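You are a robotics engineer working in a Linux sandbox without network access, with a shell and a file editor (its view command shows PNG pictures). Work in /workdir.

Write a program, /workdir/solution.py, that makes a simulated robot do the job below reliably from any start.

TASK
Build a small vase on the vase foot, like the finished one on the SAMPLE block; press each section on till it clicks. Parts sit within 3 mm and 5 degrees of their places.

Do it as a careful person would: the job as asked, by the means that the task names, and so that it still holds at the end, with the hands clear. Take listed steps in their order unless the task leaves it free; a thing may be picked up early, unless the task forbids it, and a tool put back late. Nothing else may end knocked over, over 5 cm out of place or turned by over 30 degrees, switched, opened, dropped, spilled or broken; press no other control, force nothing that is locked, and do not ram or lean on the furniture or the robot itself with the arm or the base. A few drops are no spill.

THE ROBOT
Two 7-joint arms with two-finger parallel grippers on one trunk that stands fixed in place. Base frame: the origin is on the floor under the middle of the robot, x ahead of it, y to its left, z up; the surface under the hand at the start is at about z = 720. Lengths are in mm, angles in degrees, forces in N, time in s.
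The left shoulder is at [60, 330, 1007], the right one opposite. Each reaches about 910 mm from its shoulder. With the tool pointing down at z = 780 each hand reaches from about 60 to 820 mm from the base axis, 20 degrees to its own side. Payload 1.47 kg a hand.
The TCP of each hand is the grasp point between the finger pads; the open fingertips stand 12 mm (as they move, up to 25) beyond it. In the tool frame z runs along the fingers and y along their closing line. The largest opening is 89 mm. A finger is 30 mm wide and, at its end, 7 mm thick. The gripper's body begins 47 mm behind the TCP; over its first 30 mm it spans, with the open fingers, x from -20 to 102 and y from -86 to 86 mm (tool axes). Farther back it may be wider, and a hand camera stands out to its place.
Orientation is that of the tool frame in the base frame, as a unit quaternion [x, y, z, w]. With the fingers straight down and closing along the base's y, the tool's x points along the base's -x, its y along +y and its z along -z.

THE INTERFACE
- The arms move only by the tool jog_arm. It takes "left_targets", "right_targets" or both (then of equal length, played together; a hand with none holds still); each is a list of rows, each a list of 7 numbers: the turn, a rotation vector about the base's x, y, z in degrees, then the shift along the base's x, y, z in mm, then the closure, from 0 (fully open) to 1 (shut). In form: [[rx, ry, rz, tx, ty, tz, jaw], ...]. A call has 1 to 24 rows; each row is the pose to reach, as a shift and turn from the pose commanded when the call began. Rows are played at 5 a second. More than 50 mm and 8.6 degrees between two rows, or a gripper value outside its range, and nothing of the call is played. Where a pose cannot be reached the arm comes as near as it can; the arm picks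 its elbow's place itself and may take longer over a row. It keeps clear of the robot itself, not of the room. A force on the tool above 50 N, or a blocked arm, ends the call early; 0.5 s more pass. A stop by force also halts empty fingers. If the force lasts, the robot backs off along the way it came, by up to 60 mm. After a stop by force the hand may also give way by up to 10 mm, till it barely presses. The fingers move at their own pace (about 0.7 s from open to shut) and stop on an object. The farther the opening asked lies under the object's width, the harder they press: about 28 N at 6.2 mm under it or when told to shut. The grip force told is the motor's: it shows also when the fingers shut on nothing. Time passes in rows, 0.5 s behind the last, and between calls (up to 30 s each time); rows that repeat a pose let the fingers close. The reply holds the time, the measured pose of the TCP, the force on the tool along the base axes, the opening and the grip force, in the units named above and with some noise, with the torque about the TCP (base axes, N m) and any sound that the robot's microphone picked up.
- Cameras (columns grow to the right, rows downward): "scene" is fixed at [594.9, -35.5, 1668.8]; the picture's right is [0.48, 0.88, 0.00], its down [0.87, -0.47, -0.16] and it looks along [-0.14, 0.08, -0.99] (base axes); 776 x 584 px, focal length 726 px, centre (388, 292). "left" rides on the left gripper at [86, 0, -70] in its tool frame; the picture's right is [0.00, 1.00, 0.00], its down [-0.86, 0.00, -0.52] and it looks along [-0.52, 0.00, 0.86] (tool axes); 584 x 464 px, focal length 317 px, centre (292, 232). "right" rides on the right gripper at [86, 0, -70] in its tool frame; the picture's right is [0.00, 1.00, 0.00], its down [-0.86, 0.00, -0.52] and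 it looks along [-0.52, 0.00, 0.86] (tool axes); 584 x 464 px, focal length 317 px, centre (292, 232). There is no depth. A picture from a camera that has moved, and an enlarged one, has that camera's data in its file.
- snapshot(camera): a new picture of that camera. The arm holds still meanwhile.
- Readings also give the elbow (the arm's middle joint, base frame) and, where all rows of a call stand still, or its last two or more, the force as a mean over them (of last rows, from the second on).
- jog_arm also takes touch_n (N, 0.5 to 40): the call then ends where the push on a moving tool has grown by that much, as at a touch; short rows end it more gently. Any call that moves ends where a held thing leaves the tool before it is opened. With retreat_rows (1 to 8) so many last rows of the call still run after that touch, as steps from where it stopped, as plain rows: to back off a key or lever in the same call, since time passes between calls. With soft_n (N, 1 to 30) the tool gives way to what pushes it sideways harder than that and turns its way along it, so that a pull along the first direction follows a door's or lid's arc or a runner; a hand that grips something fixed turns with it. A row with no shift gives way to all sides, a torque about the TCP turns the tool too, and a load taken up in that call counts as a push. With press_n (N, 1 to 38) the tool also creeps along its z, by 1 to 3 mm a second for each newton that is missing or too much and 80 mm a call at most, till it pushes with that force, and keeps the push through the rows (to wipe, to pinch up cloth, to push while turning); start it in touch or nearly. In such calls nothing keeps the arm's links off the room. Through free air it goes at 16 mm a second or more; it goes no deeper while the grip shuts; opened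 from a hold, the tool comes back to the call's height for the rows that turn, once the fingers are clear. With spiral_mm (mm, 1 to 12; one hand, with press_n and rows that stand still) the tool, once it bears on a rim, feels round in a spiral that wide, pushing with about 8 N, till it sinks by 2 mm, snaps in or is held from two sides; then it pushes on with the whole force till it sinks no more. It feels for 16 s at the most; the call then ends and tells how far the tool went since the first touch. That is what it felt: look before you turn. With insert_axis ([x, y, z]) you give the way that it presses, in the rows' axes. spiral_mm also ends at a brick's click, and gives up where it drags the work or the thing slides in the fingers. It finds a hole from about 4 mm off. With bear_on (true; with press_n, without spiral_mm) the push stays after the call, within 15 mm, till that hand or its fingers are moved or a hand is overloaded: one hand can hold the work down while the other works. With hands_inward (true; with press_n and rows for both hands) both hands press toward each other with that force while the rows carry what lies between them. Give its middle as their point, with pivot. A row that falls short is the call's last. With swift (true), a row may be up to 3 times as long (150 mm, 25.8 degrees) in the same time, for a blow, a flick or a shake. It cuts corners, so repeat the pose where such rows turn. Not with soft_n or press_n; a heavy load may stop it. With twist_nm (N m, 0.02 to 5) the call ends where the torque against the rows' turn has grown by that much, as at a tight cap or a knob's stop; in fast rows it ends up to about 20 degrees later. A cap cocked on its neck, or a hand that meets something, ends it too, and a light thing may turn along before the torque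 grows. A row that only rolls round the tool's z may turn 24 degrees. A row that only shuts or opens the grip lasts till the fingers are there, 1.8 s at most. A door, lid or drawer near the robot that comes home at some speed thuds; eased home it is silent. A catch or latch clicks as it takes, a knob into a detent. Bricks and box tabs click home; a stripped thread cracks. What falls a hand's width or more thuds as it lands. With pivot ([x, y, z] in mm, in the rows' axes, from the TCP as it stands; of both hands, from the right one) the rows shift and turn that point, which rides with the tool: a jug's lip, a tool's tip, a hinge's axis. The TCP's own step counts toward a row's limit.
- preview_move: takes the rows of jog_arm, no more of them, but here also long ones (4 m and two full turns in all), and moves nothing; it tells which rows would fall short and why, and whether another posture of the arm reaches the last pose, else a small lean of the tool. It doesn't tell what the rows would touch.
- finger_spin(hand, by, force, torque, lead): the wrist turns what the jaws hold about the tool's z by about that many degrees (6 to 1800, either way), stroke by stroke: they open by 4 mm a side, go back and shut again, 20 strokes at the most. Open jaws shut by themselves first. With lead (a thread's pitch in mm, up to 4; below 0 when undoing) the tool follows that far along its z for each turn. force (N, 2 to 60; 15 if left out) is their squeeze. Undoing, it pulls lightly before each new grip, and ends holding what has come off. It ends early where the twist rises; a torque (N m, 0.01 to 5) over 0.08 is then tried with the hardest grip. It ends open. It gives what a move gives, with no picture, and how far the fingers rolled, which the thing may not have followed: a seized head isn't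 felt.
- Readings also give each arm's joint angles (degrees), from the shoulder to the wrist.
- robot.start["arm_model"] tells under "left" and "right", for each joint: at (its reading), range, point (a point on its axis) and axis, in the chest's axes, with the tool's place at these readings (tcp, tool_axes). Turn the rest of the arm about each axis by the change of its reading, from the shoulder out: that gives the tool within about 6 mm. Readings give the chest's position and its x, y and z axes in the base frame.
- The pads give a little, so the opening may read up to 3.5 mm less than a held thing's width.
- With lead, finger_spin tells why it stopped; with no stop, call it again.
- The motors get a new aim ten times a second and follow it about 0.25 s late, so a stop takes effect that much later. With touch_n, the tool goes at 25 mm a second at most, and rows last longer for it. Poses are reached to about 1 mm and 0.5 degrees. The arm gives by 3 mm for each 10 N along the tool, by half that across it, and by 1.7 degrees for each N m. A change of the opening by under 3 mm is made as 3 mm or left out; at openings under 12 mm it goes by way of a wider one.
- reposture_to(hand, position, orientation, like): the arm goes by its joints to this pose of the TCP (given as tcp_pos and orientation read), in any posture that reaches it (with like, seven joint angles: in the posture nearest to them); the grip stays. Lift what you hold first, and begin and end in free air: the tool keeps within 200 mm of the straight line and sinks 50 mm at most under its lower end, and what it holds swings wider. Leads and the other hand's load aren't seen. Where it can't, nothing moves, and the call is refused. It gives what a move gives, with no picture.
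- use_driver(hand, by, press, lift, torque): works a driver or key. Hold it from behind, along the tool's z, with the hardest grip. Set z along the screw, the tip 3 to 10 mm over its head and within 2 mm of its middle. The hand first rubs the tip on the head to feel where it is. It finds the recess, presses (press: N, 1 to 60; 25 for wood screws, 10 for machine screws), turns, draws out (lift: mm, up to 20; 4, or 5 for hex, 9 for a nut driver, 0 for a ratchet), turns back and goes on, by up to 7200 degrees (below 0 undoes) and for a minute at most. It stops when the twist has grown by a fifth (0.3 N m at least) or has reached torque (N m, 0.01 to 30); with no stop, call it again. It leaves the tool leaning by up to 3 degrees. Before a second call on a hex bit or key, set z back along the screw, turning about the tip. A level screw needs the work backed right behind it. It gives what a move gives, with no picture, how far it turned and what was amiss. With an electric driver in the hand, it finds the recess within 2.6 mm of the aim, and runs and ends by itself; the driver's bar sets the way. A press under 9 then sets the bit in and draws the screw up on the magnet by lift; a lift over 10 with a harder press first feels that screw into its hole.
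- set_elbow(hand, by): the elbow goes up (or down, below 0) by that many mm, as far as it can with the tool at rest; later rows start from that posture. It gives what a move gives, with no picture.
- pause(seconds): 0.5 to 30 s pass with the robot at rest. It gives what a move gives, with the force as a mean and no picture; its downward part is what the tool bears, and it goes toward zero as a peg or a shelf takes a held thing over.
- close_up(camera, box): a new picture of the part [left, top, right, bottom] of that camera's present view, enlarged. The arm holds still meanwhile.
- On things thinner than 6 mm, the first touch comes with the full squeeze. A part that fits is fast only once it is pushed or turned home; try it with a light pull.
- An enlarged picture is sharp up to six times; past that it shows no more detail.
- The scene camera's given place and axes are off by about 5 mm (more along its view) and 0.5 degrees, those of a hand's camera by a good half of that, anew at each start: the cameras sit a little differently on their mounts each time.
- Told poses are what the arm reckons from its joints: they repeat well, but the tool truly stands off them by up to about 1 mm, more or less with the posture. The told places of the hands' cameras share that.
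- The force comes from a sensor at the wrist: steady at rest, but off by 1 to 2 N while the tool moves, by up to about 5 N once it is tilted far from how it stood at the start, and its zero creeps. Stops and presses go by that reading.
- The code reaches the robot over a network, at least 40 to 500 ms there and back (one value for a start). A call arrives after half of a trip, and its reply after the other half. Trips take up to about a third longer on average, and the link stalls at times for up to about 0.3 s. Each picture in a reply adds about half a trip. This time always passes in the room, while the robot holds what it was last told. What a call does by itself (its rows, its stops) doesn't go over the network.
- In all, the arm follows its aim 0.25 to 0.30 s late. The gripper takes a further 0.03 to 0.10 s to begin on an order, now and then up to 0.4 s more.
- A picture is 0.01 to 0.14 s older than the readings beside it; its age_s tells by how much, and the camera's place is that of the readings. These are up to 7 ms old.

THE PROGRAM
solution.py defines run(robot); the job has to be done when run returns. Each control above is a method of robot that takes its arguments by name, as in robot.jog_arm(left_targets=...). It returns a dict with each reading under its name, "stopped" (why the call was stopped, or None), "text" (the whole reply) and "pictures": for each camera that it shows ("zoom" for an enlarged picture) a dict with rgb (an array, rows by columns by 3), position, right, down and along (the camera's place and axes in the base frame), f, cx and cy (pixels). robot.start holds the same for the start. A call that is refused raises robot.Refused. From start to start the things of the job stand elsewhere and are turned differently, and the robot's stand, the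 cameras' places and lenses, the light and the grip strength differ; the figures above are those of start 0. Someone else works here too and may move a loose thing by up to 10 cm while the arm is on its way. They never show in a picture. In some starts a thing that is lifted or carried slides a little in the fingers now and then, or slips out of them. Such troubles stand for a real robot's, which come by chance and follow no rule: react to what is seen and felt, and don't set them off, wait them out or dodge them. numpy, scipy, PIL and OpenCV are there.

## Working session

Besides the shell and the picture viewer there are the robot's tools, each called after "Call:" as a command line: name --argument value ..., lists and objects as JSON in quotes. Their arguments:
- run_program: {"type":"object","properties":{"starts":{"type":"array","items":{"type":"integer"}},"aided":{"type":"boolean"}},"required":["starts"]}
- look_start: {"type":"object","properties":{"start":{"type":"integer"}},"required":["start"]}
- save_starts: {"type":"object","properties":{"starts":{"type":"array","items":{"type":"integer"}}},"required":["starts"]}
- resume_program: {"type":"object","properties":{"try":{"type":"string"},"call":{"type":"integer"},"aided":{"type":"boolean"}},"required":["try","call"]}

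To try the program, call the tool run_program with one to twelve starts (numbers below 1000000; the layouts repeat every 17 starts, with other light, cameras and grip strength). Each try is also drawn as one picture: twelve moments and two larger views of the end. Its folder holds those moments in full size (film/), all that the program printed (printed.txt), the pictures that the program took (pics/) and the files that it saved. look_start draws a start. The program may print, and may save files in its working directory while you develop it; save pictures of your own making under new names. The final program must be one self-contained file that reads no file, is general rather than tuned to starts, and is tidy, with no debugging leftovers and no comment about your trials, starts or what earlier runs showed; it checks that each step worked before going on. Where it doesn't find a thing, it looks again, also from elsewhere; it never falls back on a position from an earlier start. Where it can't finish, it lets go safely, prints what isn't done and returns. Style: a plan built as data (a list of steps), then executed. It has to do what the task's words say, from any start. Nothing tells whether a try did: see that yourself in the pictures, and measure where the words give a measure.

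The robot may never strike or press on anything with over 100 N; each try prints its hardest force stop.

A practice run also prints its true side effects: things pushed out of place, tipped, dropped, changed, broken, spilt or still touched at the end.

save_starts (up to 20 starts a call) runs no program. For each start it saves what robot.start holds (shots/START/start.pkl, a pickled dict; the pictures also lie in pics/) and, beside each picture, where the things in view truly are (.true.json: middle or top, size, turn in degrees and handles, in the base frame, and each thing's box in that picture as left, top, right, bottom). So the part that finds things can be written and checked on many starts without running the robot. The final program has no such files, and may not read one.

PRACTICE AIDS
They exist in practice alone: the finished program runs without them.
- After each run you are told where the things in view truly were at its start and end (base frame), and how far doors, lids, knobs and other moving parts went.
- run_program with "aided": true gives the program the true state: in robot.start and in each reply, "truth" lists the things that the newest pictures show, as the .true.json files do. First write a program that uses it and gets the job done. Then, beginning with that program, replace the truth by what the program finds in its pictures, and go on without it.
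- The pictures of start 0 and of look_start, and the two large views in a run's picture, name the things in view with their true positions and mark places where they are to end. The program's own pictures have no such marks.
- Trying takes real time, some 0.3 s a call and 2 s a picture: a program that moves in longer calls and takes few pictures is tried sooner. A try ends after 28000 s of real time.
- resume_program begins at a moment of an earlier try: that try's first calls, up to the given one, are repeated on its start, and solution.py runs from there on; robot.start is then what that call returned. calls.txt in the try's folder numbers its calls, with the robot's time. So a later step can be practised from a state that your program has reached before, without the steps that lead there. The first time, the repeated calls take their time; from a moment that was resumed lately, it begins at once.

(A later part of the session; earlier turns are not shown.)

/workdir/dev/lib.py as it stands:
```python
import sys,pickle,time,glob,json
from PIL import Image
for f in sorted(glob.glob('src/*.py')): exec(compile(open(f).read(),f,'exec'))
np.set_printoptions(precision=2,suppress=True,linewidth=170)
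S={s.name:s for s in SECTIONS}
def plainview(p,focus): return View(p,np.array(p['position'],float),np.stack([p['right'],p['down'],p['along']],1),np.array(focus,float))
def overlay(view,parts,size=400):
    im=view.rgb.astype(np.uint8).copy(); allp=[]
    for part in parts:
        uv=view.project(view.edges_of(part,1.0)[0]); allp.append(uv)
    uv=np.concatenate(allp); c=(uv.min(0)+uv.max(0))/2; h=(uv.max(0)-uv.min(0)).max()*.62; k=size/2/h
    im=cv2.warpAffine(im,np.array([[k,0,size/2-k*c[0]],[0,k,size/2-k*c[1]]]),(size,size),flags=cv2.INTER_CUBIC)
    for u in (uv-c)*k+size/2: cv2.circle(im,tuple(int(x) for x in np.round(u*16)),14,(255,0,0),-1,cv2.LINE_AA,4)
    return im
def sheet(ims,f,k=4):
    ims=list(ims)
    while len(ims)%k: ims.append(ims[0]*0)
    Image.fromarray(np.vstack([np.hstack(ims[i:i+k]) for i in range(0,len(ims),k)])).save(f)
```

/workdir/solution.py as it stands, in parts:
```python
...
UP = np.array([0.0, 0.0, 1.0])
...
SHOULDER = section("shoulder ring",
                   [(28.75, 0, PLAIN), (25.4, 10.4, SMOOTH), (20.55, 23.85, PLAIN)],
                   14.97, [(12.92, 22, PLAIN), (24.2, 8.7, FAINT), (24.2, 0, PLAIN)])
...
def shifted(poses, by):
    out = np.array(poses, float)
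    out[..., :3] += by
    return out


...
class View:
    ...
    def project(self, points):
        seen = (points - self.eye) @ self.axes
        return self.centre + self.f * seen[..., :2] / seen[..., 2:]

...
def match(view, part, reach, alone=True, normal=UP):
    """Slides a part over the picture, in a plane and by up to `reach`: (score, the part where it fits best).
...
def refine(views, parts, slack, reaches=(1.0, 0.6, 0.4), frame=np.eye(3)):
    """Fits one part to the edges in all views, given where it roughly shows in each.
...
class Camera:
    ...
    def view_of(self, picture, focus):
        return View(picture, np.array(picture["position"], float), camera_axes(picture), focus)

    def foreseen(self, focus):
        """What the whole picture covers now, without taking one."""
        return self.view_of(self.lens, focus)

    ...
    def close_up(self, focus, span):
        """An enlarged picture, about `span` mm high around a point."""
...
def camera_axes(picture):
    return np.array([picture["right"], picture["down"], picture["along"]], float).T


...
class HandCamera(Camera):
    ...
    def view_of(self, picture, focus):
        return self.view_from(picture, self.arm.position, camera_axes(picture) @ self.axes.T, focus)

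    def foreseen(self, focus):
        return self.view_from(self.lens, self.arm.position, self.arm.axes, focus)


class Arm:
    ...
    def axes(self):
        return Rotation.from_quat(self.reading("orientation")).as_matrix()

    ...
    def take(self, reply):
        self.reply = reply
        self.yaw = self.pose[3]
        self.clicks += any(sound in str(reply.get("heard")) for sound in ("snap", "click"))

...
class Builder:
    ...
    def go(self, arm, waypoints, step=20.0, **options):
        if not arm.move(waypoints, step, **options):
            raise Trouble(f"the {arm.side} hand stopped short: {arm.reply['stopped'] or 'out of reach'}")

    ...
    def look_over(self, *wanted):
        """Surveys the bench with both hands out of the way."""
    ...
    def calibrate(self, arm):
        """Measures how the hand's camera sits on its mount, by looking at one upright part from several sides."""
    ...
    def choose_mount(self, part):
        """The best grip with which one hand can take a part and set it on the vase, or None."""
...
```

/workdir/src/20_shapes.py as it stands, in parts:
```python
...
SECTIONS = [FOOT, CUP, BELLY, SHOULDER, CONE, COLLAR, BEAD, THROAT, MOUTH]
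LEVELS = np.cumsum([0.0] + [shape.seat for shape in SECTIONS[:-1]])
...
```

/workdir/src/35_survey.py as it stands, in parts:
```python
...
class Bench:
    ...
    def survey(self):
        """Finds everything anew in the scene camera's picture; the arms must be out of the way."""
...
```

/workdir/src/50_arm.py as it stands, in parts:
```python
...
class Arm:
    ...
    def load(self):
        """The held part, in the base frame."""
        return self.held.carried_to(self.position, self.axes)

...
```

```bash
cd /workdir && grep -v "  press\|found" runs/011_start0/printed.txt | sed -n 25,200p | cut -c1-170
```

```text
[108s c68] entered 7.35 [-0.11  0.06 -9.35] [0.  0.1 1.2] stopped in row 19 (left hand): the force on the tool changed by as much as was asked; the commanded pose now lie
[108s c68] ===== press_home lower belly cup
    !! c74 jog_arm snap None
[119s c75] eased [-0.1  0.  -1.3] [ 0.9 -0.3  1.7]
[122s c78] sight lower belly cup [552.58 -65.9  745.67] [-0.21 -0.31 -0.13] 0.55 #14
[122s c78] ===== put_on belly ring
[130s c89] survey {'fluted mouth': (([528.,  83., 734.]), (0.0)), 'neck cone': (([754.,  56., 740.]), (0.0)), 'neck bead': (([563., 174., 733.]), (0.0)), 'belly ring': ((
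[130s c89] choose 0.17 ('left', ([641.2 ,  27.66, 766.97, -27.48,   0.  ]))
[147s c93] sight belly ring [643.78  27.08 719.4 ] [ 2.58 -0.58 -0.6 ] 0.55 #15
[148s c95] sight belly ring [643.08  27.09 719.31] [-0.77  0.04 -0.69] 0.56 #16
[148s c95] both [643.7   27.   719.96] [0. 0. 1.] 0.53 0.45 TRUE [644.0, 28.0, 736.0] 0
[159s c101] seat [-0.6  -0.5  -1.13] [0.4 0.6 0.5] stopped in row 13 (left hand): the force on the tool changed by as much as was asked; the commanded pose now lies on th
[160s c102] grip 46.4 47.3 [-0.5  -0.7  -0.33] [-0.3 -0.4  2.1] 27.3
[165s c105] load [-0.44  0.11  0.33] [ 0.01 -0.   -0.  ] 0.53 0.55 46.4 #17
[165s c106] sight lower belly cup [552.47 -66.42 745.75] [ 0.24 -1.02 -0.05] 0.51 #18
[167s c108] load [-0.43  0.14  0.32] [ 0.01 -0.   -0.  ] 0.52 0.54 46.4 #19
[167s c109] sight lower belly cup [552.99 -65.84 745.72] [ 0.53  0.58 -0.08] 0.53 #20
[167s c109] both [552.49 -66.4  745.86] [0. 0. 1.] 0.51 0.29 TRUE [553.0, -65.0, 762.0] 0
[176s c117] over [-0.25  0.06 -0.05] [ 0.   0.1 -0.7]
[180s c118] entered 6.25 [-0.25  0.16 -8.25] [ 0.1 -0.1  0.7] stopped in row 18 (left hand): the force on the tool changed by as much as was asked; the commanded pose now
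[180s c118] ===== press_home belly ring
    !! c125 jog_arm snap None
[192s c126] eased [ 0.4  0.  -1.5] [ 1.3 -0.7  0.9]
[195s c129] sight belly ring [552.11 -66.15 768.73] [-0.34  0.27 -0.12] 0.51 #21
[195s c129] ===== put_on shoulder ring
[204s c139] survey {'fluted mouth': (([530.,  83., 734.]), (0.0)), 'neck bead': (([565., 173., 733.]), (0.0)), 'neck cone': (([756.,  55., 740.]), (0.0)), 'shoulder ring'
[204s c139] choose 0.65 ('left', ([ 442.04, -189.76,  768.79,  -53.68,    0.  ]))
[220s c143] sight shoulder ring [ 441.77 -190.33  719.75] [-0.27 -0.57 -0.25] 0.5 #22
[222s c145] sight shoulder ring [ 442.07 -190.22  719.66] [ 0.29  0.15 -0.34] 0.57 #23
[222s c145] both [ 441.88 -190.24  719.54] [0. 0. 1.] 0.49 0.56 TRUE [443.0, -190.0, 736.0] 0
[231s c151] seat [-0.48 -0.26 -0.42] [0.  0.  0.4] stopped in row 10 (left hand): the force on the tool changed by as much as was asked; the commanded pose now lies on th
[233s c152] grip 29.5 29.94 [-0.38  0.44 -0.22] [-0.3 -0.5  0.7] 27.6
[237s c155] load [-0.66  0.18 -0.31] [0.01 0.   0.  ] 0.13 0.52 29.5 #24
[237s c156] sight belly ring [552.16 -66.24 768.54] [ 0.05 -0.04 -0.31] 0.56 #25
[239s c158] load [-0.77  0.25 -0.24] [ 0.01 -0.    0.  ] 0.12 0.53 29.5 #26
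[239s c159] sight belly ring [552.2 -66.1 768.7] [ 0.01  0.16 -0.15] 0.44 #27
[239s c159] both [552.17 -66.23 768.68] [0. 0. 1.] 0.56 0.42 TRUE [553.0, -66.0, 785.0] 0
[248s c167] over [ 0.31 -0.81  0.46] [ 0.1 -0.1 -0.5]
[253s c168] entered 6.64 [ 0.21 -0.71 -8.64] [0.3 0.1 1.1] stopped in row 21 (left hand): the force on the tool changed by as much as was asked; the commanded pose now li
[253s c168] ===== press_home shoulder ring
    !! c175 jog_arm snap None
[265s c176] eased [ 0.7 -0.2 -1. ] [0.3 0.4 0.8]
[268s c179] sight shoulder ring [552.4  -66.5  792.74] [ 0.21 -0.25  0.19] 0.5 #28
[268s c179] ===== put_on neck cone
[280s c189] survey {'fluted mouth': (([529.,  83., 734.]), (0.0)), 'neck bead': (([565., 173., 733.]), (0.0)), 'neck cone': (([756.,  55., 740.]), (0.0)), 'neck collar': 
[280s c189] choose 1.6 ('left', ([756.99,  54.47, 781.79, -21.57,  20.  ]))
[295s c193] sight neck cone [757.83  54.46 719.9 ] [ 2.14 -0.53 -0.1 ] 0.56 #29
[296s c195] sight neck cone [757.85  54.28 719.91] [-0.   -0.2  -0.09] 0.56 #30
[296s c195] both [757.81  54.38 719.75] [0. 0. 1.] 0.56 0.56 TRUE [759.0, 55.0, 740.0] 0
[306s c201] seat [-0.21  0.44 -1.14] [-0.3 -0.1  0.8] stopped in row 15 (left hand): the force on the tool changed by as much as was asked; the commanded pose now lies on
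[308s c202] grip 14.4 15.14 [-0.31  0.44 -0.84] [-0.2 -0.1  0.9] 27.3
[312s c205] load [ 0.26  0.21 -0.46] [ 0.01 -0.    0.  ] 0.42 0.48 14.4 #31
[312s c206] sight shoulder ring [552.57 -66.24 792.45] [ 0.23  0.47 -0.1 ] 0.45 #32
[315s c208] load [ 0.14  0.17 -0.4 ] [ 0.01 -0.    0.  ] 0.45 0.48 14.4 #33
[315s c209] sight shoulder ring [552.04 -66.8  792.93] [-0.52 -0.54  0.38] 0.54 #34
[315s c209] both [552.55 -66.26 792.24] [0. 0. 1.] 0.45 0.22 TRUE [553.0, -66.0, 809.0] 0
[322s c215] over [ 0.08 -0.47  0.06] [ 0.3  0.3 -0.5]
[326s c216] entered 5.55 [-0.02 -0.27 -7.54] [-0.5 -0.4  1.3] stopped in row 19 (left hand): the force on the tool changed by as much as was asked; the commanded pose now
[326s c216] ===== press_home neck cone
    !! c222 jog_arm snap None
[336s c223] eased [ 0.1  0.  -1.4] [ 0.  -0.9  0.9]
[339s c226] sight neck cone [552.67 -66.91 817.82] [ 0.11 -0.66  1.42] 0.42 #35
[339s c226] ===== put_on neck collar
[352s c235] survey {'fluted mouth': (([530.,  83., 734.]), (0.0)), 'neck bead': (([565., 173., 733.]), (0.0)), 'neck collar': (([ 546., -196.,  733.]), (0.0)), 'throat tu
[352s c235] choose 2.51 ('left', ([ 547.14, -197.41,  765.56,  -47.27,   12.  ]))
[366s c239] sight neck collar [ 545.1  -197.15  719.48] [-0.54 -1.36 -0.52] 0.49 #36
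[367s c241] sight neck collar [ 544.52 -196.7   719.38] [-0.66  0.53 -0.62] 0.56 #37
[367s c241] both [ 545.21 -197.33  721.03] [0. 0. 1.] 0.48 0.5 TRUE [546.0, -196.0, 733.0] 0
[378s c247] seat [-0.2  -0.05 -3.79] [0.6 0.6 1.3] None
trouble: the fingers did not meet the seat of the neck collar
```

View /workdir/runs/011_start0/film.png

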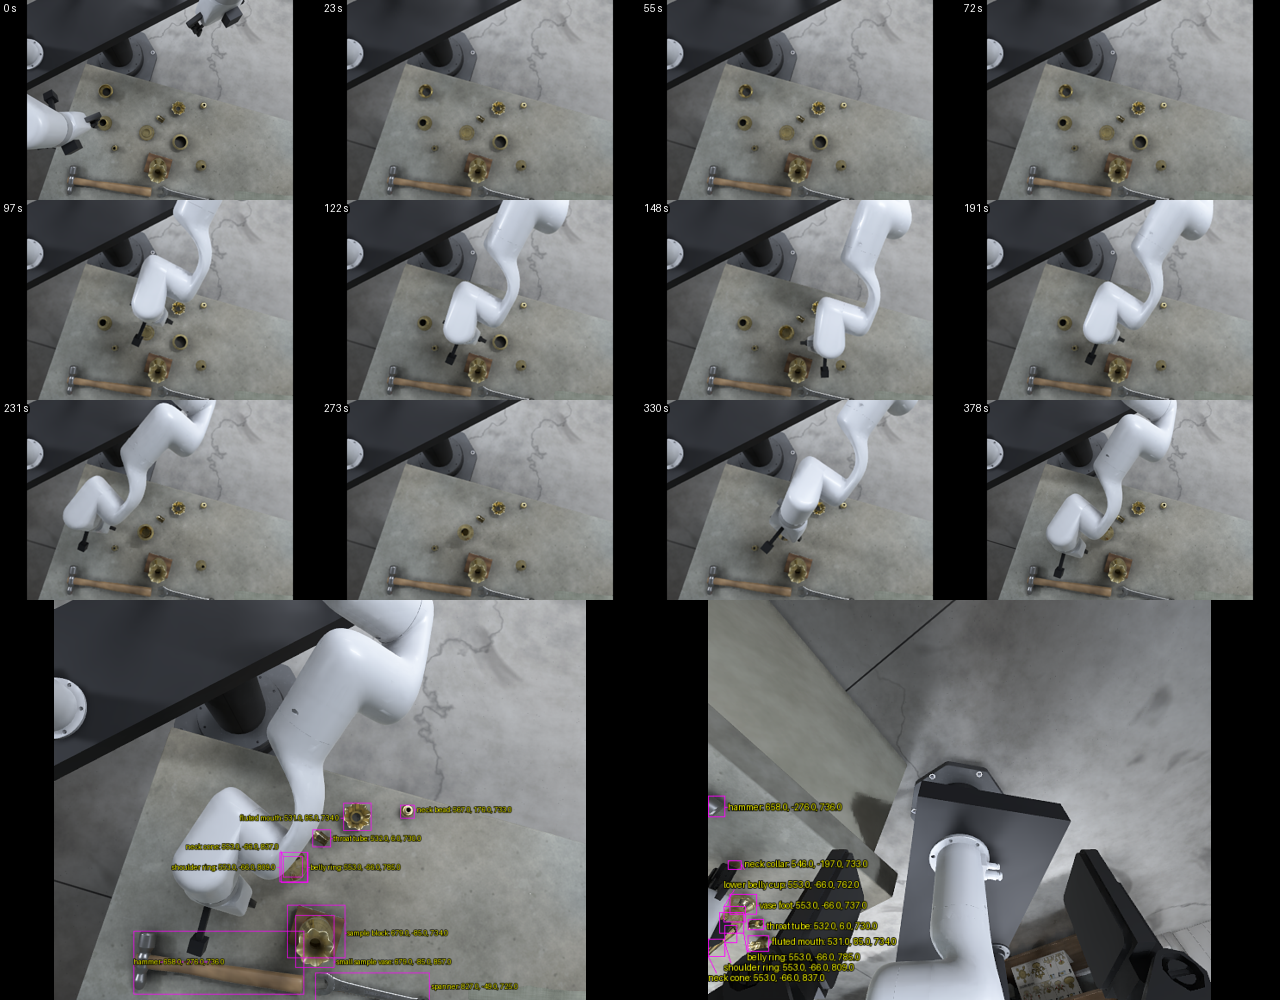

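```bash
cd /workdir && ls runs/011_start0/pics | tail -8; cat runs/011_start0/pics/$(ls runs/011_start0/pics | grep zoom.json | tail -1); echo; cat start0/pics/000_left.json; echo; grep -n "close_up\|snapshot" dev/base.py dev/e*.py | head; ls runs/00[2-7]_start0; head -c 2500 runs/002_start0/printed.txt
```

```text
268_zoom.json
268_zoom.png
269_zoom.json
269_zoom.png
273_zoom.json
273_zoom.png
275_zoom.json
275_zoom.png
{"position": [594.2, -249.3, 874.3], "right": [-0.7325, -0.6808, 0.0015], "down": [-0.6428, 0.6924, 0.3276], "along": [-0.2241, 0.239, -0.9448], "f": 1485.3, "cx": 292.0, "cy": 28.1, "age_s": 0.036}
{"position": [308.4, 240.2, 1123.6], "right": [0.0009, 1.0, 0.0021], "down": [0.8557, -0.002, 0.5175], "along": [0.5175, 0.0013, -0.8557], "f": 316.9, "cx": 292.0, "cy": 232.0, "age_s": 0.042}
dev/base.py:52:    return robot.close_up(camera=cam,box=box)
dev/base.py:63:    for t in robot.snapshot(camera='scene')['truth']:
dev/e1.py:17:    pic=robot.snapshot(camera='right')['pictures']['right']
dev/e2.py:11:        pic=robot.snapshot(camera='left')['pictures']['left']
dev/e3.py:11:        pic=robot.snapshot(camera='right')['pictures']['right']
dev/e3.py:17:            if yaw==0: out['own',jaw]=(robot.snapshot(camera='left')['pictures']['left'],L.get('tcp_pos'),L.get('orientation'),L.get('gripper_width'))
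dev/e4.py:16:    robot.snapshot(camera='right')
dev/e4.py:21:    robot.snapshot(camera='right')
dev/e4.py:26:    robot.snapshot(camera='right')
dev/e4.py:30:    robot.snapshot(camera='right')
runs/002_start0:
calls.txt
e1.pkl
film
film.png
pics
printed.txt
solution.py

runs/003_start0:
calls.txt
e2.pkl
film
film.png
pics
printed.txt
solution.py

runs/004_start0:
calls.txt
e3.pkl
film
film.png
pics
printed.txt
solution.py

runs/005_start0:
calls.txt
film
film.png
pics
printed.txt
solution.py

runs/006_start0:
calls.txt
film
film.png
pics
printed.txt
solution.py

runs/007_start0:
calls.txt
e6.pkl
film
film.png
pics
printed.txt
solution.py
<class 'list'> {'name': 'vase foot', 'centre': [553.0, -65.0, 737.0], 'size': [55.0, 55.0, 34.0], 'yaw': -129.0, 'tilt': 0, 'foot_top_z': [720.0, 754.0]}
5.73 times; it has an f, cx and cy of its own dict_keys(['zoom']) {'position': array([ 594.9,  -35.5, 1668.8]), 'right': array([0.4766, 0.8791, 0.    ]), 'down': array([ 0.8681, -0.4706, -0.1577]), 'along': array([-0.1386,  0.0751, -0.9875]), 'f': 4153.6, 'cx': 597.0, 'cy': -263.4, 'age_s': 0.053, 'rgb': (584, 776, 3)}
5.78 times; it has an f, cx and cy of its own dict_keys(['zoom']) {'position': array([ 594.9,  -35.5, 1668.8]), 'right': array([0.4766, 0.8791, 0.    ]), 'down': array([ 0.8681, -0.4706, -0.1577]), 'along': array([-0.1386,  0.0751, -0.9875]), 'f': 4194.8, 'cx': 362.0, 'cy': -34.7, 'age_s': 0.032, 'rgb': (584, 776, 3)}
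[ 483.31211    -156.22456716  951.46513065]
time_s: 2.3
left_tcp_pos: [395.3, 239.7, 1053.8]
left_orientation: [0.001, 1.0, 0.001, 0.0]
left_wrist_force: [0.0, -0.1, -0.1]
left_torque: [0.0, 0.01, 0.0]
left_gripper_width: 88.8
left_finger_force: 0.0
left_joint angles: [68.9, -36.4, -39.9, 126.2, -22.6, 83.8, -142.6]
left_elbow: [40.1, 474.0, 1267.2]
right_tcp_pos: [483.0, -157.0, 951.5]
right_orientation: [-0.161, 0.913, 0.065, 0.37]
right_wrist_force: [0.0, -0.1, 1.1]
right_torque: [-0.02, 0.11, 0.0]
right_gripper_width: 88.8
right_finger_force: 0.0
right_joint angles: [76.4, -31.8, -60.4, 150.0, -91.5, 19.3, -108.2]
right_elbow: [73.0, -469.0, 1270.1]
right joints allow a turn about the tool's z of: [280.0, -60.0]
chest position: [0.1, -0.1, 1006.9]
chest axes: [[1.0, 0.0, 0.0], [0.0, 1.0, 0.0001], [0.0, -0.0001, 1.0]] dict_keys([])
```

```bash
cd /workdir && python3 - <<'E'
from PIL import Image
import numpy as np
ims=[np.array(Image.open(f'runs/011_start0/fit{n:03d}.jpg').resize((438,348))) for n in (17,18,20,31,32,34,35,36,37)]
Image.fromarray(np.vstack([np.hstack(ims[i:i+3]) for i in (0,3,6)])).save('v/a.png')
E
```

```text
(no output)
```

View /workdir/v/a.png

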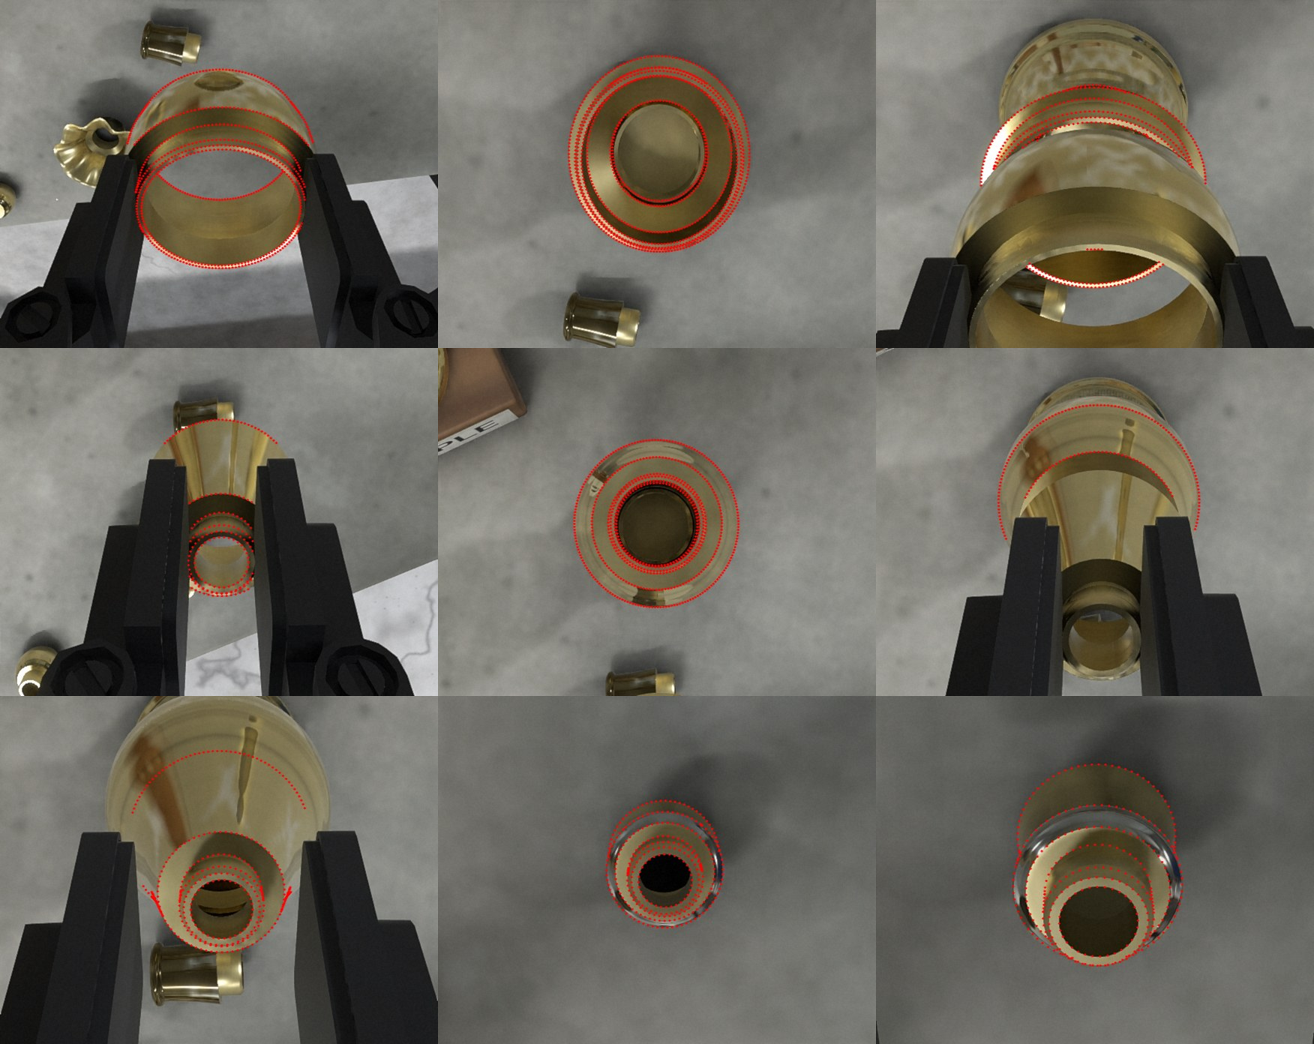

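```bash
cd /workdir && grep -n "" runs/011_start0/calls.txt | sed -n 28,48p; cat > dev/x1.py <<'E'

def _run(robot):
    b = Builder(robot); arm = b.arms['left']
    b.look_over()
    b.calibrate(arm)
    part = b.bench.loose[SHOULDER]
    g = b.choose_mount(part)
    base = shifted(g.pose, UP*40)
    for d in [(0,0,0),(-35,35,20),(0,0,0),(30,-30,10),(0,0,0),(-40,0,0),(0,0,0),(0,40,0),(0,0,0),(0,0,40),(0,0,0)]:
        b.go(arm, shifted(base, d), 25.0)
        for k in range(2):
            whole = arm.camera.foreseen(part.middle)
            half = whole.size * 0.25; mid = np.clip(whole.project(part.middle), half, whole.size-half)
            rep = robot.close_up(camera='left', box=np.round([*(mid-half), *(mid+half)]).astype(int).tolist())
            pic = rep['pictures']['zoom']
            view = arm.camera.view_of(pic, part.middle)
            f = refine([view], [match(view, part, 3)[1]], np.array([3,3,3,0,0,5.]))
            ax = camera_axes(pic) @ arm.camera.axes.T
            print(d, k, f.base, 'pic-eye', np.array(pic['position']) - arm.position - ax @ arm.camera.place, 'rot', Rotation.from_matrix(ax @ arm.axes.T).as_rotvec(degrees=True), 'tcp', arm.position - base[:3] - d, pic['age_s'], 'left_tcp_pos' in rep)
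            if k == 0: arm.take(robot.pause(seconds=1.0))
E
cat src/*.py dev/log.py dev/x1.py > solution.py
```

```text
28:28 47.9 s close_up
29:29 49.7 s jog_arm
30:30 49.8 s close_up
31:31 55.3 s jog_arm
32:32 58.1 s jog_arm
33:33 60.5 s reposture_to
34:34 60.6 s snapshot
35:35 61.6 s close_up
36:36 61.8 s close_up
37:37 62.0 s close_up
38:38 62.1 s close_up
39:39 62.3 s close_up
40:40 62.5 s close_up
41:41 62.7 s close_up
42:42 62.9 s close_up
43:43 63.1 s close_up
44:44 72.4 s jog_arm
45:45 77.5 s jog_arm
46:46 79.9 s jog_arm
47:47 80.1 s close_up
48:48 81.6 s jog_arm
```

Call:
run_program --starts '[0]' --aided true

```text
start 0: the program ran to its end; ended at 90 s after 74 calls; force stops 0; side effects: none; picture: runs/012_start0/film.png
truly, at the start (base frame, mm): vase foot middle [553.0, -65.0, 737.0], turned -129.0 degrees; lower belly cup middle [339.0, -127.0, 736.0], turned 4.0 degrees; belly ring middle [644.0, 28.0, 736.0], turned -171.0 degrees; shoulder ring middle [443.0, -190.0, 736.0], turned -16.0 degrees; neck cone middle [759.0, 55.0, 740.0], turned 25.0 degrees; neck collar middle [546.0, -196.0, 733.0], turned -120.0 degrees; neck bead middle [567.0, 176.0, 733.0], turned -70.0 degrees; throat tube middle [532.0, 6.0, 730.0], turned 103.0 degrees; fluted mouth middle [531.0, 85.0, 734.0], turned 49.0 degrees; small sample vase middle [679.0, -85.0, 857.0], turned -135.0 degrees; hammer middle [658.0, -276.0, 736.0], turned -127.0 degrees; sample block middle [679.0, -85.0, 734.0], turned -135.0 degrees; marker pen middle [757.0, -360.0, 729.0], turned -120.0 degrees
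truly, at the end (base frame, mm): vase foot middle [553.0, -65.0, 737.0], turned -129.0 degrees; lower belly cup middle [339.0, -127.0, 736.0], turned 4.0 degrees; belly ring middle [644.0, 28.0, 736.0], turned -171.0 degrees; shoulder ring middle [443.0, -190.0, 736.0], turned -16.0 degrees; neck cone middle [759.0, 55.0, 740.0], turned 25.0 degrees; neck collar middle [546.0, -196.0, 733.0], turned -120.0 degrees; neck bead middle [567.0, 176.0, 733.0], turned -70.0 degrees; throat tube middle [532.0, 6.0, 730.0], turned 103.0 degrees; fluted mouth middle [531.0, 85.0, 734.0], turned 49.0 degrees; hammer middle [658.0, -276.0, 736.0], turned -127.0 degrees; small sample vase middle [679.0, -85.0, 857.0], turned -135.0 degrees; sample block middle [679.0, -85.0, 734.0], turned -135.0 degrees; spanner middle [827.0, -49.0, 725.0], turned -130.0 degrees
pic-eye [-0.83  0.6  -0.29] rot [ 0.03  0.02 -0.  ] tcp [-0.15  0.3   0.07] 0.048 False
(-35, 35, 20) 1 [ 441.47 -190.05  719.82] pic-eye [-0.84  0.7  -0.07] rot [ 0.04  0.03 -0.  ] tcp [-0.05  0.1  -0.23] 0.05 False
(0, 0, 0) 0 [ 441.81 -190.12  719.74] pic-eye [-1.02  0.76  0.37] rot [ 0.01  0.07 -0.03] tcp [ 0.25  0.8  -0.83] 0.039 False
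(0, 0, 0) 1 [ 441.72 -190.01  719.98] pic-eye [-0.99  0.56 -0.08] rot [-0.    0.04 -0.03] tcp [-0.05  0.6   0.27] 0.032 False
(30, -30, 10) 0 [ 441.7  -190.24  719.79] pic-eye [-0.72  0.89  0.3 ] rot [ 0.05 -0.05 -0.  ] tcp [-0.15 -0.7  -0.43] 0.022 False
(30, -30, 10) 1 [ 441.84 -190.08  719.88] pic-eye [-0.91  0.76  0.26] rot [-0.07 -0.    0.  ] tcp [-0.05 -0.5  -0.33] 0.024 False
(0, 0, 0) 0 [ 442.   -190.28  719.87] pic-eye [-1.37  0.78  0.29] rot [-0.03 -0.04 -0.04] tcp [ 0.65 -0.1   0.07] 0.05 False
(0, 0, 0) 1 [ 441.93 -190.34  719.85] pic-eye [-1.18  0.8   0.34] rot [-0.   -0.02 -0.03] tcp [ 0.65 -0.2  -0.13] 0.029 False
(-40, 0, 0) 0 [ 441.95 -190.09  719.45] pic-eye [-1.14  0.49  0.45] rot [-0.02  0.09  0.01] tcp [ 0.05  0.6  -0.33] 0.029 False
(-40, 0, 0) 1 [ 441.94 -190.18  719.57] pic-eye [-1.14  0.61  0.38] rot [ 0.04 -0.05  0.  ] tcp [ 0.05  0.5  -0.33] 0.032 False
(0, 0, 0) 0 [ 441.87 -190.05  719.99] pic-eye [-1.06  0.49  0.13] rot [ 0.06 -0.03  0.02] tcp [-0.65  0.1   0.27] 0.045 False
(0, 0, 0) 1 [ 441.74 -189.93  719.94] pic-eye [-0.95  0.37  0.2 ] rot [ 0.05 -0.04  0.02] tcp [-0.85  0.2   0.27] 0.037 False
(0, 40, 0) 0 [ 441.88 -190.23  720.04] pic-eye [-1.41  0.77 -0.23] rot [ 0.03 -0.05 -0.  ] tcp [ 0.45 -0.5   0.47] 0.037 False
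(0, 40, 0) 1 [ 441.68 -190.22  719.83] pic-eye [-1.23  0.78 -0.  ] rot [ 0.05 -0.05  0.01] tcp [ 0.35 -0.6   0.27] 0.049 False
(0, 0, 0) 0 [ 441.58 -190.11  719.71] pic-eye [-0.81  0.68  0.32] rot [ 0.04  0.01 -0.07] tcp [-0.25 -0.1  -0.03] 0.049 False
(0, 0, 0) 1 [ 441.64 -190.08  719.89] pic-eye [-0.87  0.6   0.21] rot [ 0.04 -0.    0.02] tcp [-0.15  0.2  -0.03] 0.052 False
(0, 0, 40) 0 [ 441.88 -189.92  719.75] pic-eye [-0.8   0.54 -0.14] rot [-0.06 -0.02 -0.01] tcp [-0.15 -0.4  -0.43] 0.041 False
(0, 0, 40) 1 [ 441.85 -189.96  719.74] pic-eye [-0.71  0.55 -0.12] rot [-0.06 -0.01 -0.01] tcp [-0.15 -0.4  -0.53] 0.044 False
(0, 0, 0) 0 [ 441.68 -190.25  719.95] pic-eye [-0.78  0.93  0.1 ] rot [-0.06 -0.12 -0.06] tcp [-0.05  0.3  -0.13] 0.054 False
(0, 0, 0) 1 [ 441.75 -190.21  719.93] pic-eye [-0.88  0.91  0.08] rot [ 0.09 -0.07 -0.06] tcp [-0.05  0.3   0.07] 0.033 False
```

```bash
cd /workdir; tail -32 runs/012_start0/printed.txt | cut -c1-170; cat dev/t4.py; cat dev/e6.py | head -50
```

```text
[11s c14] survey {'fluted mouth': (([525.,  81., 734.]), (0.0)), 'neck bead': (([561., 172., 733.]), (0.0)), 'neck cone': (([751.,  53., 740.]), (0.0)), 'lower belly cup'
[31s c18] sight shoulder ring [ 442.48 -189.93  720.72] [2.44 1.45 0.72] 0.53 #1
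[35s c20] sight shoulder ring [ 441.73 -190.88  720.46] [-0.58 -1.2   0.46] 0.49 #2
[36s c22] sight shoulder ring [ 440.71 -190.55  721.07] [-1.6  -0.87  1.07] 0.54 #3
[39s c24] sight shoulder ring [ 441.94 -189.98  721.14] [-0.37 -0.3   1.14] 0.41 #4
[43s c26] sight shoulder ring [ 441.37 -189.77  720.15] [-0.94 -0.09  0.15] 0.5 #5
[46s c28] sight shoulder ring [ 442.55 -189.35  720.76] [0.24 0.34 0.76] 0.56 #6
[48s c30] sight shoulder ring [ 441.81 -189.39  720.3 ] [-0.5   0.29  0.3 ] 0.48 #7
[48s c30] mount [-0.87  0.5   1.15  0.19  0.34  0.24] [ 441.65 -190.    719.44] [0.35 0.3  0.06 0.02 0.47 0.21 0.13] TRUE [443.0, -190.0, 736.0] 0
[48s c30] choose 0.65 ('left', ([ 441.65, -190.  ,  768.23,  -53.72,    0.  ]))
(0, 0, 0) 0 [ 441.91 -190.27  720.02] pic-eye [-1.1   0.82  0.12] rot [-0.02 -0.02 -0.03] tcp [ 0.25  0.3  -0.23] 0.049 False
(0, 0, 0) 1 [ 441.77 -190.24  719.93] pic-eye [-0.97  0.86  0.22] rot [-0.02 -0.02 -0.07] tcp [ 0.15  0.3  -0.23] 0.021 False
(-35, 35, 20) 0 [ 441.48 -190.04  719.99] pic-eye [-0.83  0.6  -0.29] rot [ 0.03  0.02 -0.  ] tcp [-0.15  0.3   0.07] 0.048 False
(-35, 35, 20) 1 [ 441.47 -190.05  719.82] pic-eye [-0.84  0.7  -0.07] rot [ 0.04  0.03 -0.  ] tcp [-0.05  0.1  -0.23] 0.05 False
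(0, 0, 0) 0 [ 441.81 -190.12  719.74] pic-eye [-1.02  0.76  0.37] rot [ 0.01  0.07 -0.03] tcp [ 0.25  0.8  -0.83] 0.039 False
(0, 0, 0) 1 [ 441.72 -190.01  719.98] pic-eye [-0.99  0.56 -0.08] rot [-0.    0.04 -0.03] tcp [-0.05  0.6   0.27] 0.032 False
(30, -30, 10) 0 [ 441.7  -190.24  719.79] pic-eye [-0.72  0.89  0.3 ] rot [ 0.05 -0.05 -0.  ] tcp [-0.15 -0.7  -0.43] 0.022 False
(30, -30, 10) 1 [ 441.84 -190.08  719.88] pic-eye [-0.91  0.76  0.26] rot [-0.07 -0.    0.  ] tcp [-0.05 -0.5  -0.33] 0.024 False
(0, 0, 0) 0 [ 442.   -190.28  719.87] pic-eye [-1.37  0.78  0.29] rot [-0.03 -0.04 -0.04] tcp [ 0.65 -0.1   0.07] 0.05 False
(0, 0, 0) 1 [ 441.93 -190.34  719.85] pic-eye [-1.18  0.8   0.34] rot [-0.   -0.02 -0.03] tcp [ 0.65 -0.2  -0.13] 0.029 False
(-40, 0, 0) 0 [ 441.95 -190.09  719.45] pic-eye [-1.14  0.49  0.45] rot [-0.02  0.09  0.01] tcp [ 0.05  0.6  -0.33] 0.029 False
(-40, 0, 0) 1 [ 441.94 -190.18  719.57] pic-eye [-1.14  0.61  0.38] rot [ 0.04 -0.05  0.  ] tcp [ 0.05  0.5  -0.33] 0.032 False
(0, 0, 0) 0 [ 441.87 -190.05  719.99] pic-eye [-1.06  0.49  0.13] rot [ 0.06 -0.03  0.02] tcp [-0.65  0.1   0.27] 0.045 False
(0, 0, 0) 1 [ 441.74 -189.93  719.94] pic-eye [-0.95  0.37  0.2 ] rot [ 0.05 -0.04  0.02] tcp [-0.85  0.2   0.27] 0.037 False
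(0, 40, 0) 0 [ 441.88 -190.23  720.04] pic-eye [-1.41  0.77 -0.23] rot [ 0.03 -0.05 -0.  ] tcp [ 0.45 -0.5   0.47] 0.037 False
(0, 40, 0) 1 [ 441.68 -190.22  719.83] pic-eye [-1.23  0.78 -0.  ] rot [ 0.05 -0.05  0.01] tcp [ 0.35 -0.6   0.27] 0.049 False
(0, 0, 0) 0 [ 441.58 -190.11  719.71] pic-eye [-0.81  0.68  0.32] rot [ 0.04  0.01 -0.07] tcp [-0.25 -0.1  -0.03] 0.049 False
(0, 0, 0) 1 [ 441.64 -190.08  719.89] pic-eye [-0.87  0.6   0.21] rot [ 0.04 -0.    0.02] tcp [-0.15  0.2  -0.03] 0.052 False
(0, 0, 40) 0 [ 441.88 -189.92  719.75] pic-eye [-0.8   0.54 -0.14] rot [-0.06 -0.02 -0.01] tcp [-0.15 -0.4  -0.43] 0.041 False
(0, 0, 40) 1 [ 441.85 -189.96  719.74] pic-eye [-0.71  0.55 -0.12] rot [-0.06 -0.01 -0.01] tcp [-0.15 -0.4  -0.53] 0.044 False
(0, 0, 0) 0 [ 441.68 -190.25  719.95] pic-eye [-0.78  0.93  0.1 ] rot [-0.06 -0.12 -0.06] tcp [-0.05  0.3  -0.13] 0.054 False
(0, 0, 0) 1 [ 441.75 -190.21  719.93] pic-eye [-0.88  0.91  0.08] rot [ 0.09 -0.07 -0.06] tcp [-0.05  0.3   0.07] 0.033 False
exec(open('dev/lib.py').read())
D=pickle.load(open('data/survey.pkl','rb')); ims=[]
for s in sorted(D):
    sc,out,T=D[s]; v=plainview(sc,[500,0,720]); t0=time.time()
    sm=find_sample(v); ps=brass_patches(v,sm)
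    off=np.mean([min((p.place-T[n]['centre'] for p in ps),key=np.linalg.norm) for n in S],0)
    print(s,None if sm is None else (sm.base-off)[:2]-T['small sample vase']['centre'][:2] if 'small sample vase' in T else sm.base,len(ps),max(np.linalg.norm(min((p.place-off-T[n]['centre'] for p in ps),key=np.linalg.norm)[:2]) for n in S).round(1),round(time.time()-t0,1))
    im=sc['rgb'].copy(); c=np.round(v.project(find_clutter(v))).astype(int); im[c[:,1],c[:,0]]=(0,0,255)
    for p in ps: cv2.circle(im,tuple(np.round(v.project(p.place)).astype(int).tolist()),int(p.span/2*v.scale+3),(255,0,0),2)
    if sm: cv2.drawContours(im,cv2.findContours(covered(v,sm),0,1)[0],-1,(0,255,0),1)
    ims.append(cv2.resize(im,(466,350),interpolation=cv2.INTER_AREA))
sheet(ims[:16],'v/a.png',4)
import pickle
def proj(pic,P):
    d=np.asarray(P,float)-pic['position']; z=d@pic['along']
    return np.stack([pic['cx']+pic['f']*(d@pic['right'])/z,pic['cy']+pic['f']*(d@pic['down'])/z],-1)
def zoom(robot,arm,P,size):
    R=arm.axes
    pic=dict(position=arm.position+R@[86,0,-70],right=R@[0,1,0],down=R@[-.8557,0,-.5175],along=R@[-.5175,0,.8557],f=robot.start['pictures'][arm.side]['f'],cx=292,cy=232)
    u,v=proj(pic,P); d=(np.asarray(P,float)-pic['position'])@pic['along']
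    h=size*pic['f']/d/2; H,W=464,584; w=h*W/H
    box=[int(max(0,u-w)),int(max(0,v-h)),int(min(W,u+w)),int(min(H,v+h))]
    return robot.close_up(camera=arm.side,box=box)['pictures']['zoom']
def run(robot):
    T={t['name']:t for t in robot.start['truth']}
    arms={s:Arm(robot,s) for s in SIDES}
    for a in arms.values():
        a.nudge([0,0,1100-a.position[2]],40); a.reposture(parking_pose(a.side))
    names=['vase foot','lower belly cup','belly ring','shoulder ring','neck cone','neck collar','neck bead','throat tube','fluted mouth']
    cols=np.array([[*T[n]['centre'][:2],T[n]['size'][0]/2+2,T[n]['foot_top_z'][1]] for n in names+['small sample vase']])
    out=[]
    sc=robot.snapshot(camera='scene')['pictures']['scene']
    a=arms['right']
    sph=hand_spheres(88.9)
    def view(n,yaw,tilt,off,dist):
        c=np.array(T[n]['centre']); c[2]=T[n]['foot_top_z'][1]
        yaw=yaw+azimuth(c-shoulder_of(a.side))
        cam=c+dist*(UP*np.cos(np.radians(off))+heading(yaw)*np.sin(np.radians(off)))
        q=np.array([0,0,0,yaw,tilt]); q[:3]=cam-tool_axes(q)@[86,0,-70]
        st,gap,h=clearance(a.side,q[None],sph,cols)
        if st[0]>1 or gap[0]<8: print('skip',n,yaw,tilt,st,gap); return
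        r=find_route(a.side,a.pose,q,sph,cols,False)
        if r is None: print('no route',n); return
        ok=a.move(r)
        print(n,q.round(),len(r),ok,st.round(2),a.reading('joint angles'))
        out.append((n,zoom(robot,a,c-[0,0,10],T[n]['size'][0]+25),a.position,a.axes))
    for yaw in (-130,-65,0,65,130):
        view('shoulder ring',yaw,0,35,150); view('shoulder ring',yaw,0,-2,190)
    for n in names:
        for yaw in (0,60,-40):
            k=len(out)
            view(n,yaw,25 if n!='lower belly cup' else 0,0,160); view(n,yaw,0 if n not in('neck cone','neck bead','belly ring') else 22,35 if n not in('neck cone','neck bead','belly ring') else 22,150)
            if len(out)==k+2: break
    # pad corner shape
    a.move(find_route(a.side,a.pose,np.array([560,-270,800.,10,0]),sph,cols,False))
    a.set_opening(30)
    for tilt in (0,15,30,45):
        low=finger_tip(30)*np.cos(np.radians(tilt))+16*np.sin(np.radians(tilt))
        a.move([540,-330,720+low+20,0,tilt]); a.move([540,-330,720+low+4,0,tilt]); a.nudge([0,0,-9],0.5,touch_n=2)
        print('tilt',tilt,a.pose[4],'sharp corner at',a.position[2]-low,a.reading('wrist_force'),a.reply['stopped'])
        a.nudge([0,0,20])
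    pickle.dump((out,T),open('e6.pkl','wb'))
```

```bash
cd /workdir && python3 - <<'E'
exec(open('dev/lib.py').read())
for s in SECTIONS: print(s.name, [(round(a,1),round(b,1)) for a,b in s.rests], s.radius, s.height)
print(LEVELS)
E
python3 - <<'E'
import json,glob
t=json.load(open(glob.glob('/workdir/shots/0/pics/*scene.true.json')[0]))
for x in (t if isinstance(t,list) else t.get('things',t)): print(x)
E
python3 - <<'E'
import pickle,numpy as np
from PIL import Image
D=pickle.load(open('/workdir/data/survey.pkl','rb'))
ims=[np.array(Image.fromarray(D[s][1]['fluted mouth']['rgb']).resize((388,292))) for s in (17,18,19,20,21,22)]
Image.fromarray(np.vstack([np.hstack(ims[i:i+3]) for i in (0,3)])).save('/workdir/v/a.png')
E
```

```text
vase foot [(np.float64(90.0), np.float64(16.9)), (np.float64(-25.3), np.float64(21.0)), (np.float64(-90.0), np.float64(16.9))] 28.8 33.8
lower belly cup [(np.float64(90.0), np.float64(15.5)), (np.float64(21.8), np.float64(23.0)), (np.float64(-22.2), np.float64(28.5)), (np.float64(-32.6), np.float64(28.8)), (np.float64(-90.0), np.float64(15.5))] 27.75 31.05
belly ring [(np.float64(90.0), np.float64(15.8)), (np.float64(0.4), np.float64(29.4)), (np.float64(-3.9), np.float64(29.3)), (np.float64(-90.0), np.float64(15.8))] 29.4 31.7
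shoulder ring [(np.float64(90.0), np.float64(15.9)), (np.float64(-19.8), np.float64(22.0)), (np.float64(-38.6), np.float64(21.0)), (np.float64(-90.0), np.float64(15.9))] 28.75 31.85
neck cone [(np.float64(90.0), np.float64(20.3)), (np.float64(-14.8), np.float64(14.6)), (np.float64(-90.0), np.float64(20.3))] 20.5 40.6
neck collar [(np.float64(90.0), np.float64(12.8)), (np.float64(-1.0), np.float64(11.7)), (np.float64(-27.7), np.float64(11.8)), (np.float64(-90.0), np.float64(12.8))] 11.93 25.55
neck bead [(np.float64(90.0), np.float64(12.9)), (np.float64(12.0), np.float64(13.2)), (np.float64(-10.2), np.float64(11.7)), (np.float64(-24.4), np.float64(11.0)), (np.float64(-90.0), np.float64(12.9))] 12.6 25.75
throat tube [(np.float64(90.0), np.float64(15.3)), (np.float64(0.6), np.float64(10.7)), (np.float64(-90.0), np.float64(15.3))] 10.8 30.65
fluted mouth [(np.float64(90.0), np.float64(13.5)), (np.float64(27.8), np.float64(15.8)), (np.float64(-90.0), np.float64(13.5))] 25.0 27.0
[  0.    25.8   48.85  72.55  96.4  129.   146.55 164.3  186.95]
{'name': 'vase foot', 'centre': [553.0, -65.0, 737.0], 'size': [55.0, 55.0, 34.0], 'yaw': -129.0, 'tilt': 0, 'foot_top_z': [720.0, 754.0], 'box': [327, 366, 372, 410]}
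{'name': 'lower belly cup', 'centre': [339.0, -127.0, 736.0], 'size': [55.0, 55.0, 31.0], 'yaw': 4.0, 'tilt': 0, 'foot_top_z': [720.0, 751.0], 'box': [208, 245, 251, 287]}
{'name': 'belly ring', 'centre': [644.0, 28.0, 736.0], 'size': [59.0, 59.0, 32.0], 'yaw': -171.0, 'tilt': 0, 'foot_top_z': [720.0, 752.0], 'box': [423, 392, 470, 438]}
{'name': 'shoulder ring', 'centre': [443.0, -190.0, 736.0], 'size': [58.0, 58.0, 32.0], 'yaw': -16.0, 'tilt': 0, 'foot_top_z': [720.0, 752.0], 'box': [205, 338, 248, 382]}
{'name': 'neck cone', 'centre': [759.0, 55.0, 740.0], 'size': [41.0, 41.0, 41.0], 'yaw': 25.0, 'tilt': 0, 'foot_top_z': [720.0, 761.0], 'box': [492, 467, 524, 500]}
{'name': 'neck collar', 'centre': [546.0, -196.0, 733.0], 'size': [24.0, 24.0, 26.0], 'yaw': -120.0, 'tilt': 0, 'foot_top_z': [720.0, 746.0], 'box': [246, 423, 267, 442]}
{'name': 'neck bead', 'centre': [567.0, 176.0, 733.0], 'size': [25.0, 25.0, 26.0], 'yaw': -70.0, 'tilt': 0, 'foot_top_z': [720.0, 746.0], 'box': [505, 299, 525, 318]}
{'name': 'throat tube', 'centre': [532.0, 6.0, 730.0], 'size': [22.0, 22.0, 31.0], 'yaw': 103.0, 'tilt': 87, 'foot_top_z': [716.0, 744.0], 'box': [376, 335, 403, 360]}
{'name': 'fluted mouth', 'centre': [531.0, 85.0, 734.0], 'size': [50.0, 50.0, 27.0], 'yaw': 49.0, 'tilt': 0, 'foot_top_z': [720.0, 747.0], 'box': [422, 296, 462, 336]}
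{'name': 'small sample vase', 'centre': [679.0, -85.0, 857.0], 'size': [59.0, 59.0, 218.0], 'yaw': -135.0, 'tilt': 0, 'foot_top_z': [748.0, 966.0], 'box': [352, 460, 408, 536]}
{'name': 'hammer', 'centre': [658.0, -276.0, 736.0], 'size': [310.0, 106.0, 31.0], 'yaw': -127.0, 'tilt': 0, 'foot_top_z': [720.0, 751.0], 'handles': [[700.0, -220.0, 733.0]], 'box': [116, 483, 364, 575]}
{'name': 'sample block', 'centre': [679.0, -85.0, 734.0], 'size': [90.0, 70.0, 28.0], 'yaw': -135.0, 'tilt': 0, 'foot_top_z': [720.0, 748.0], 'box': [340, 445, 424, 522]}
{'name': 'marker pen', 'centre': [757.0, -360.0, 729.0], 'size': [135.0, 20.0, 18.0], 'yaw': -120.0, 'tilt': 0, 'foot_top_z': [720.0, 738.0]}
```

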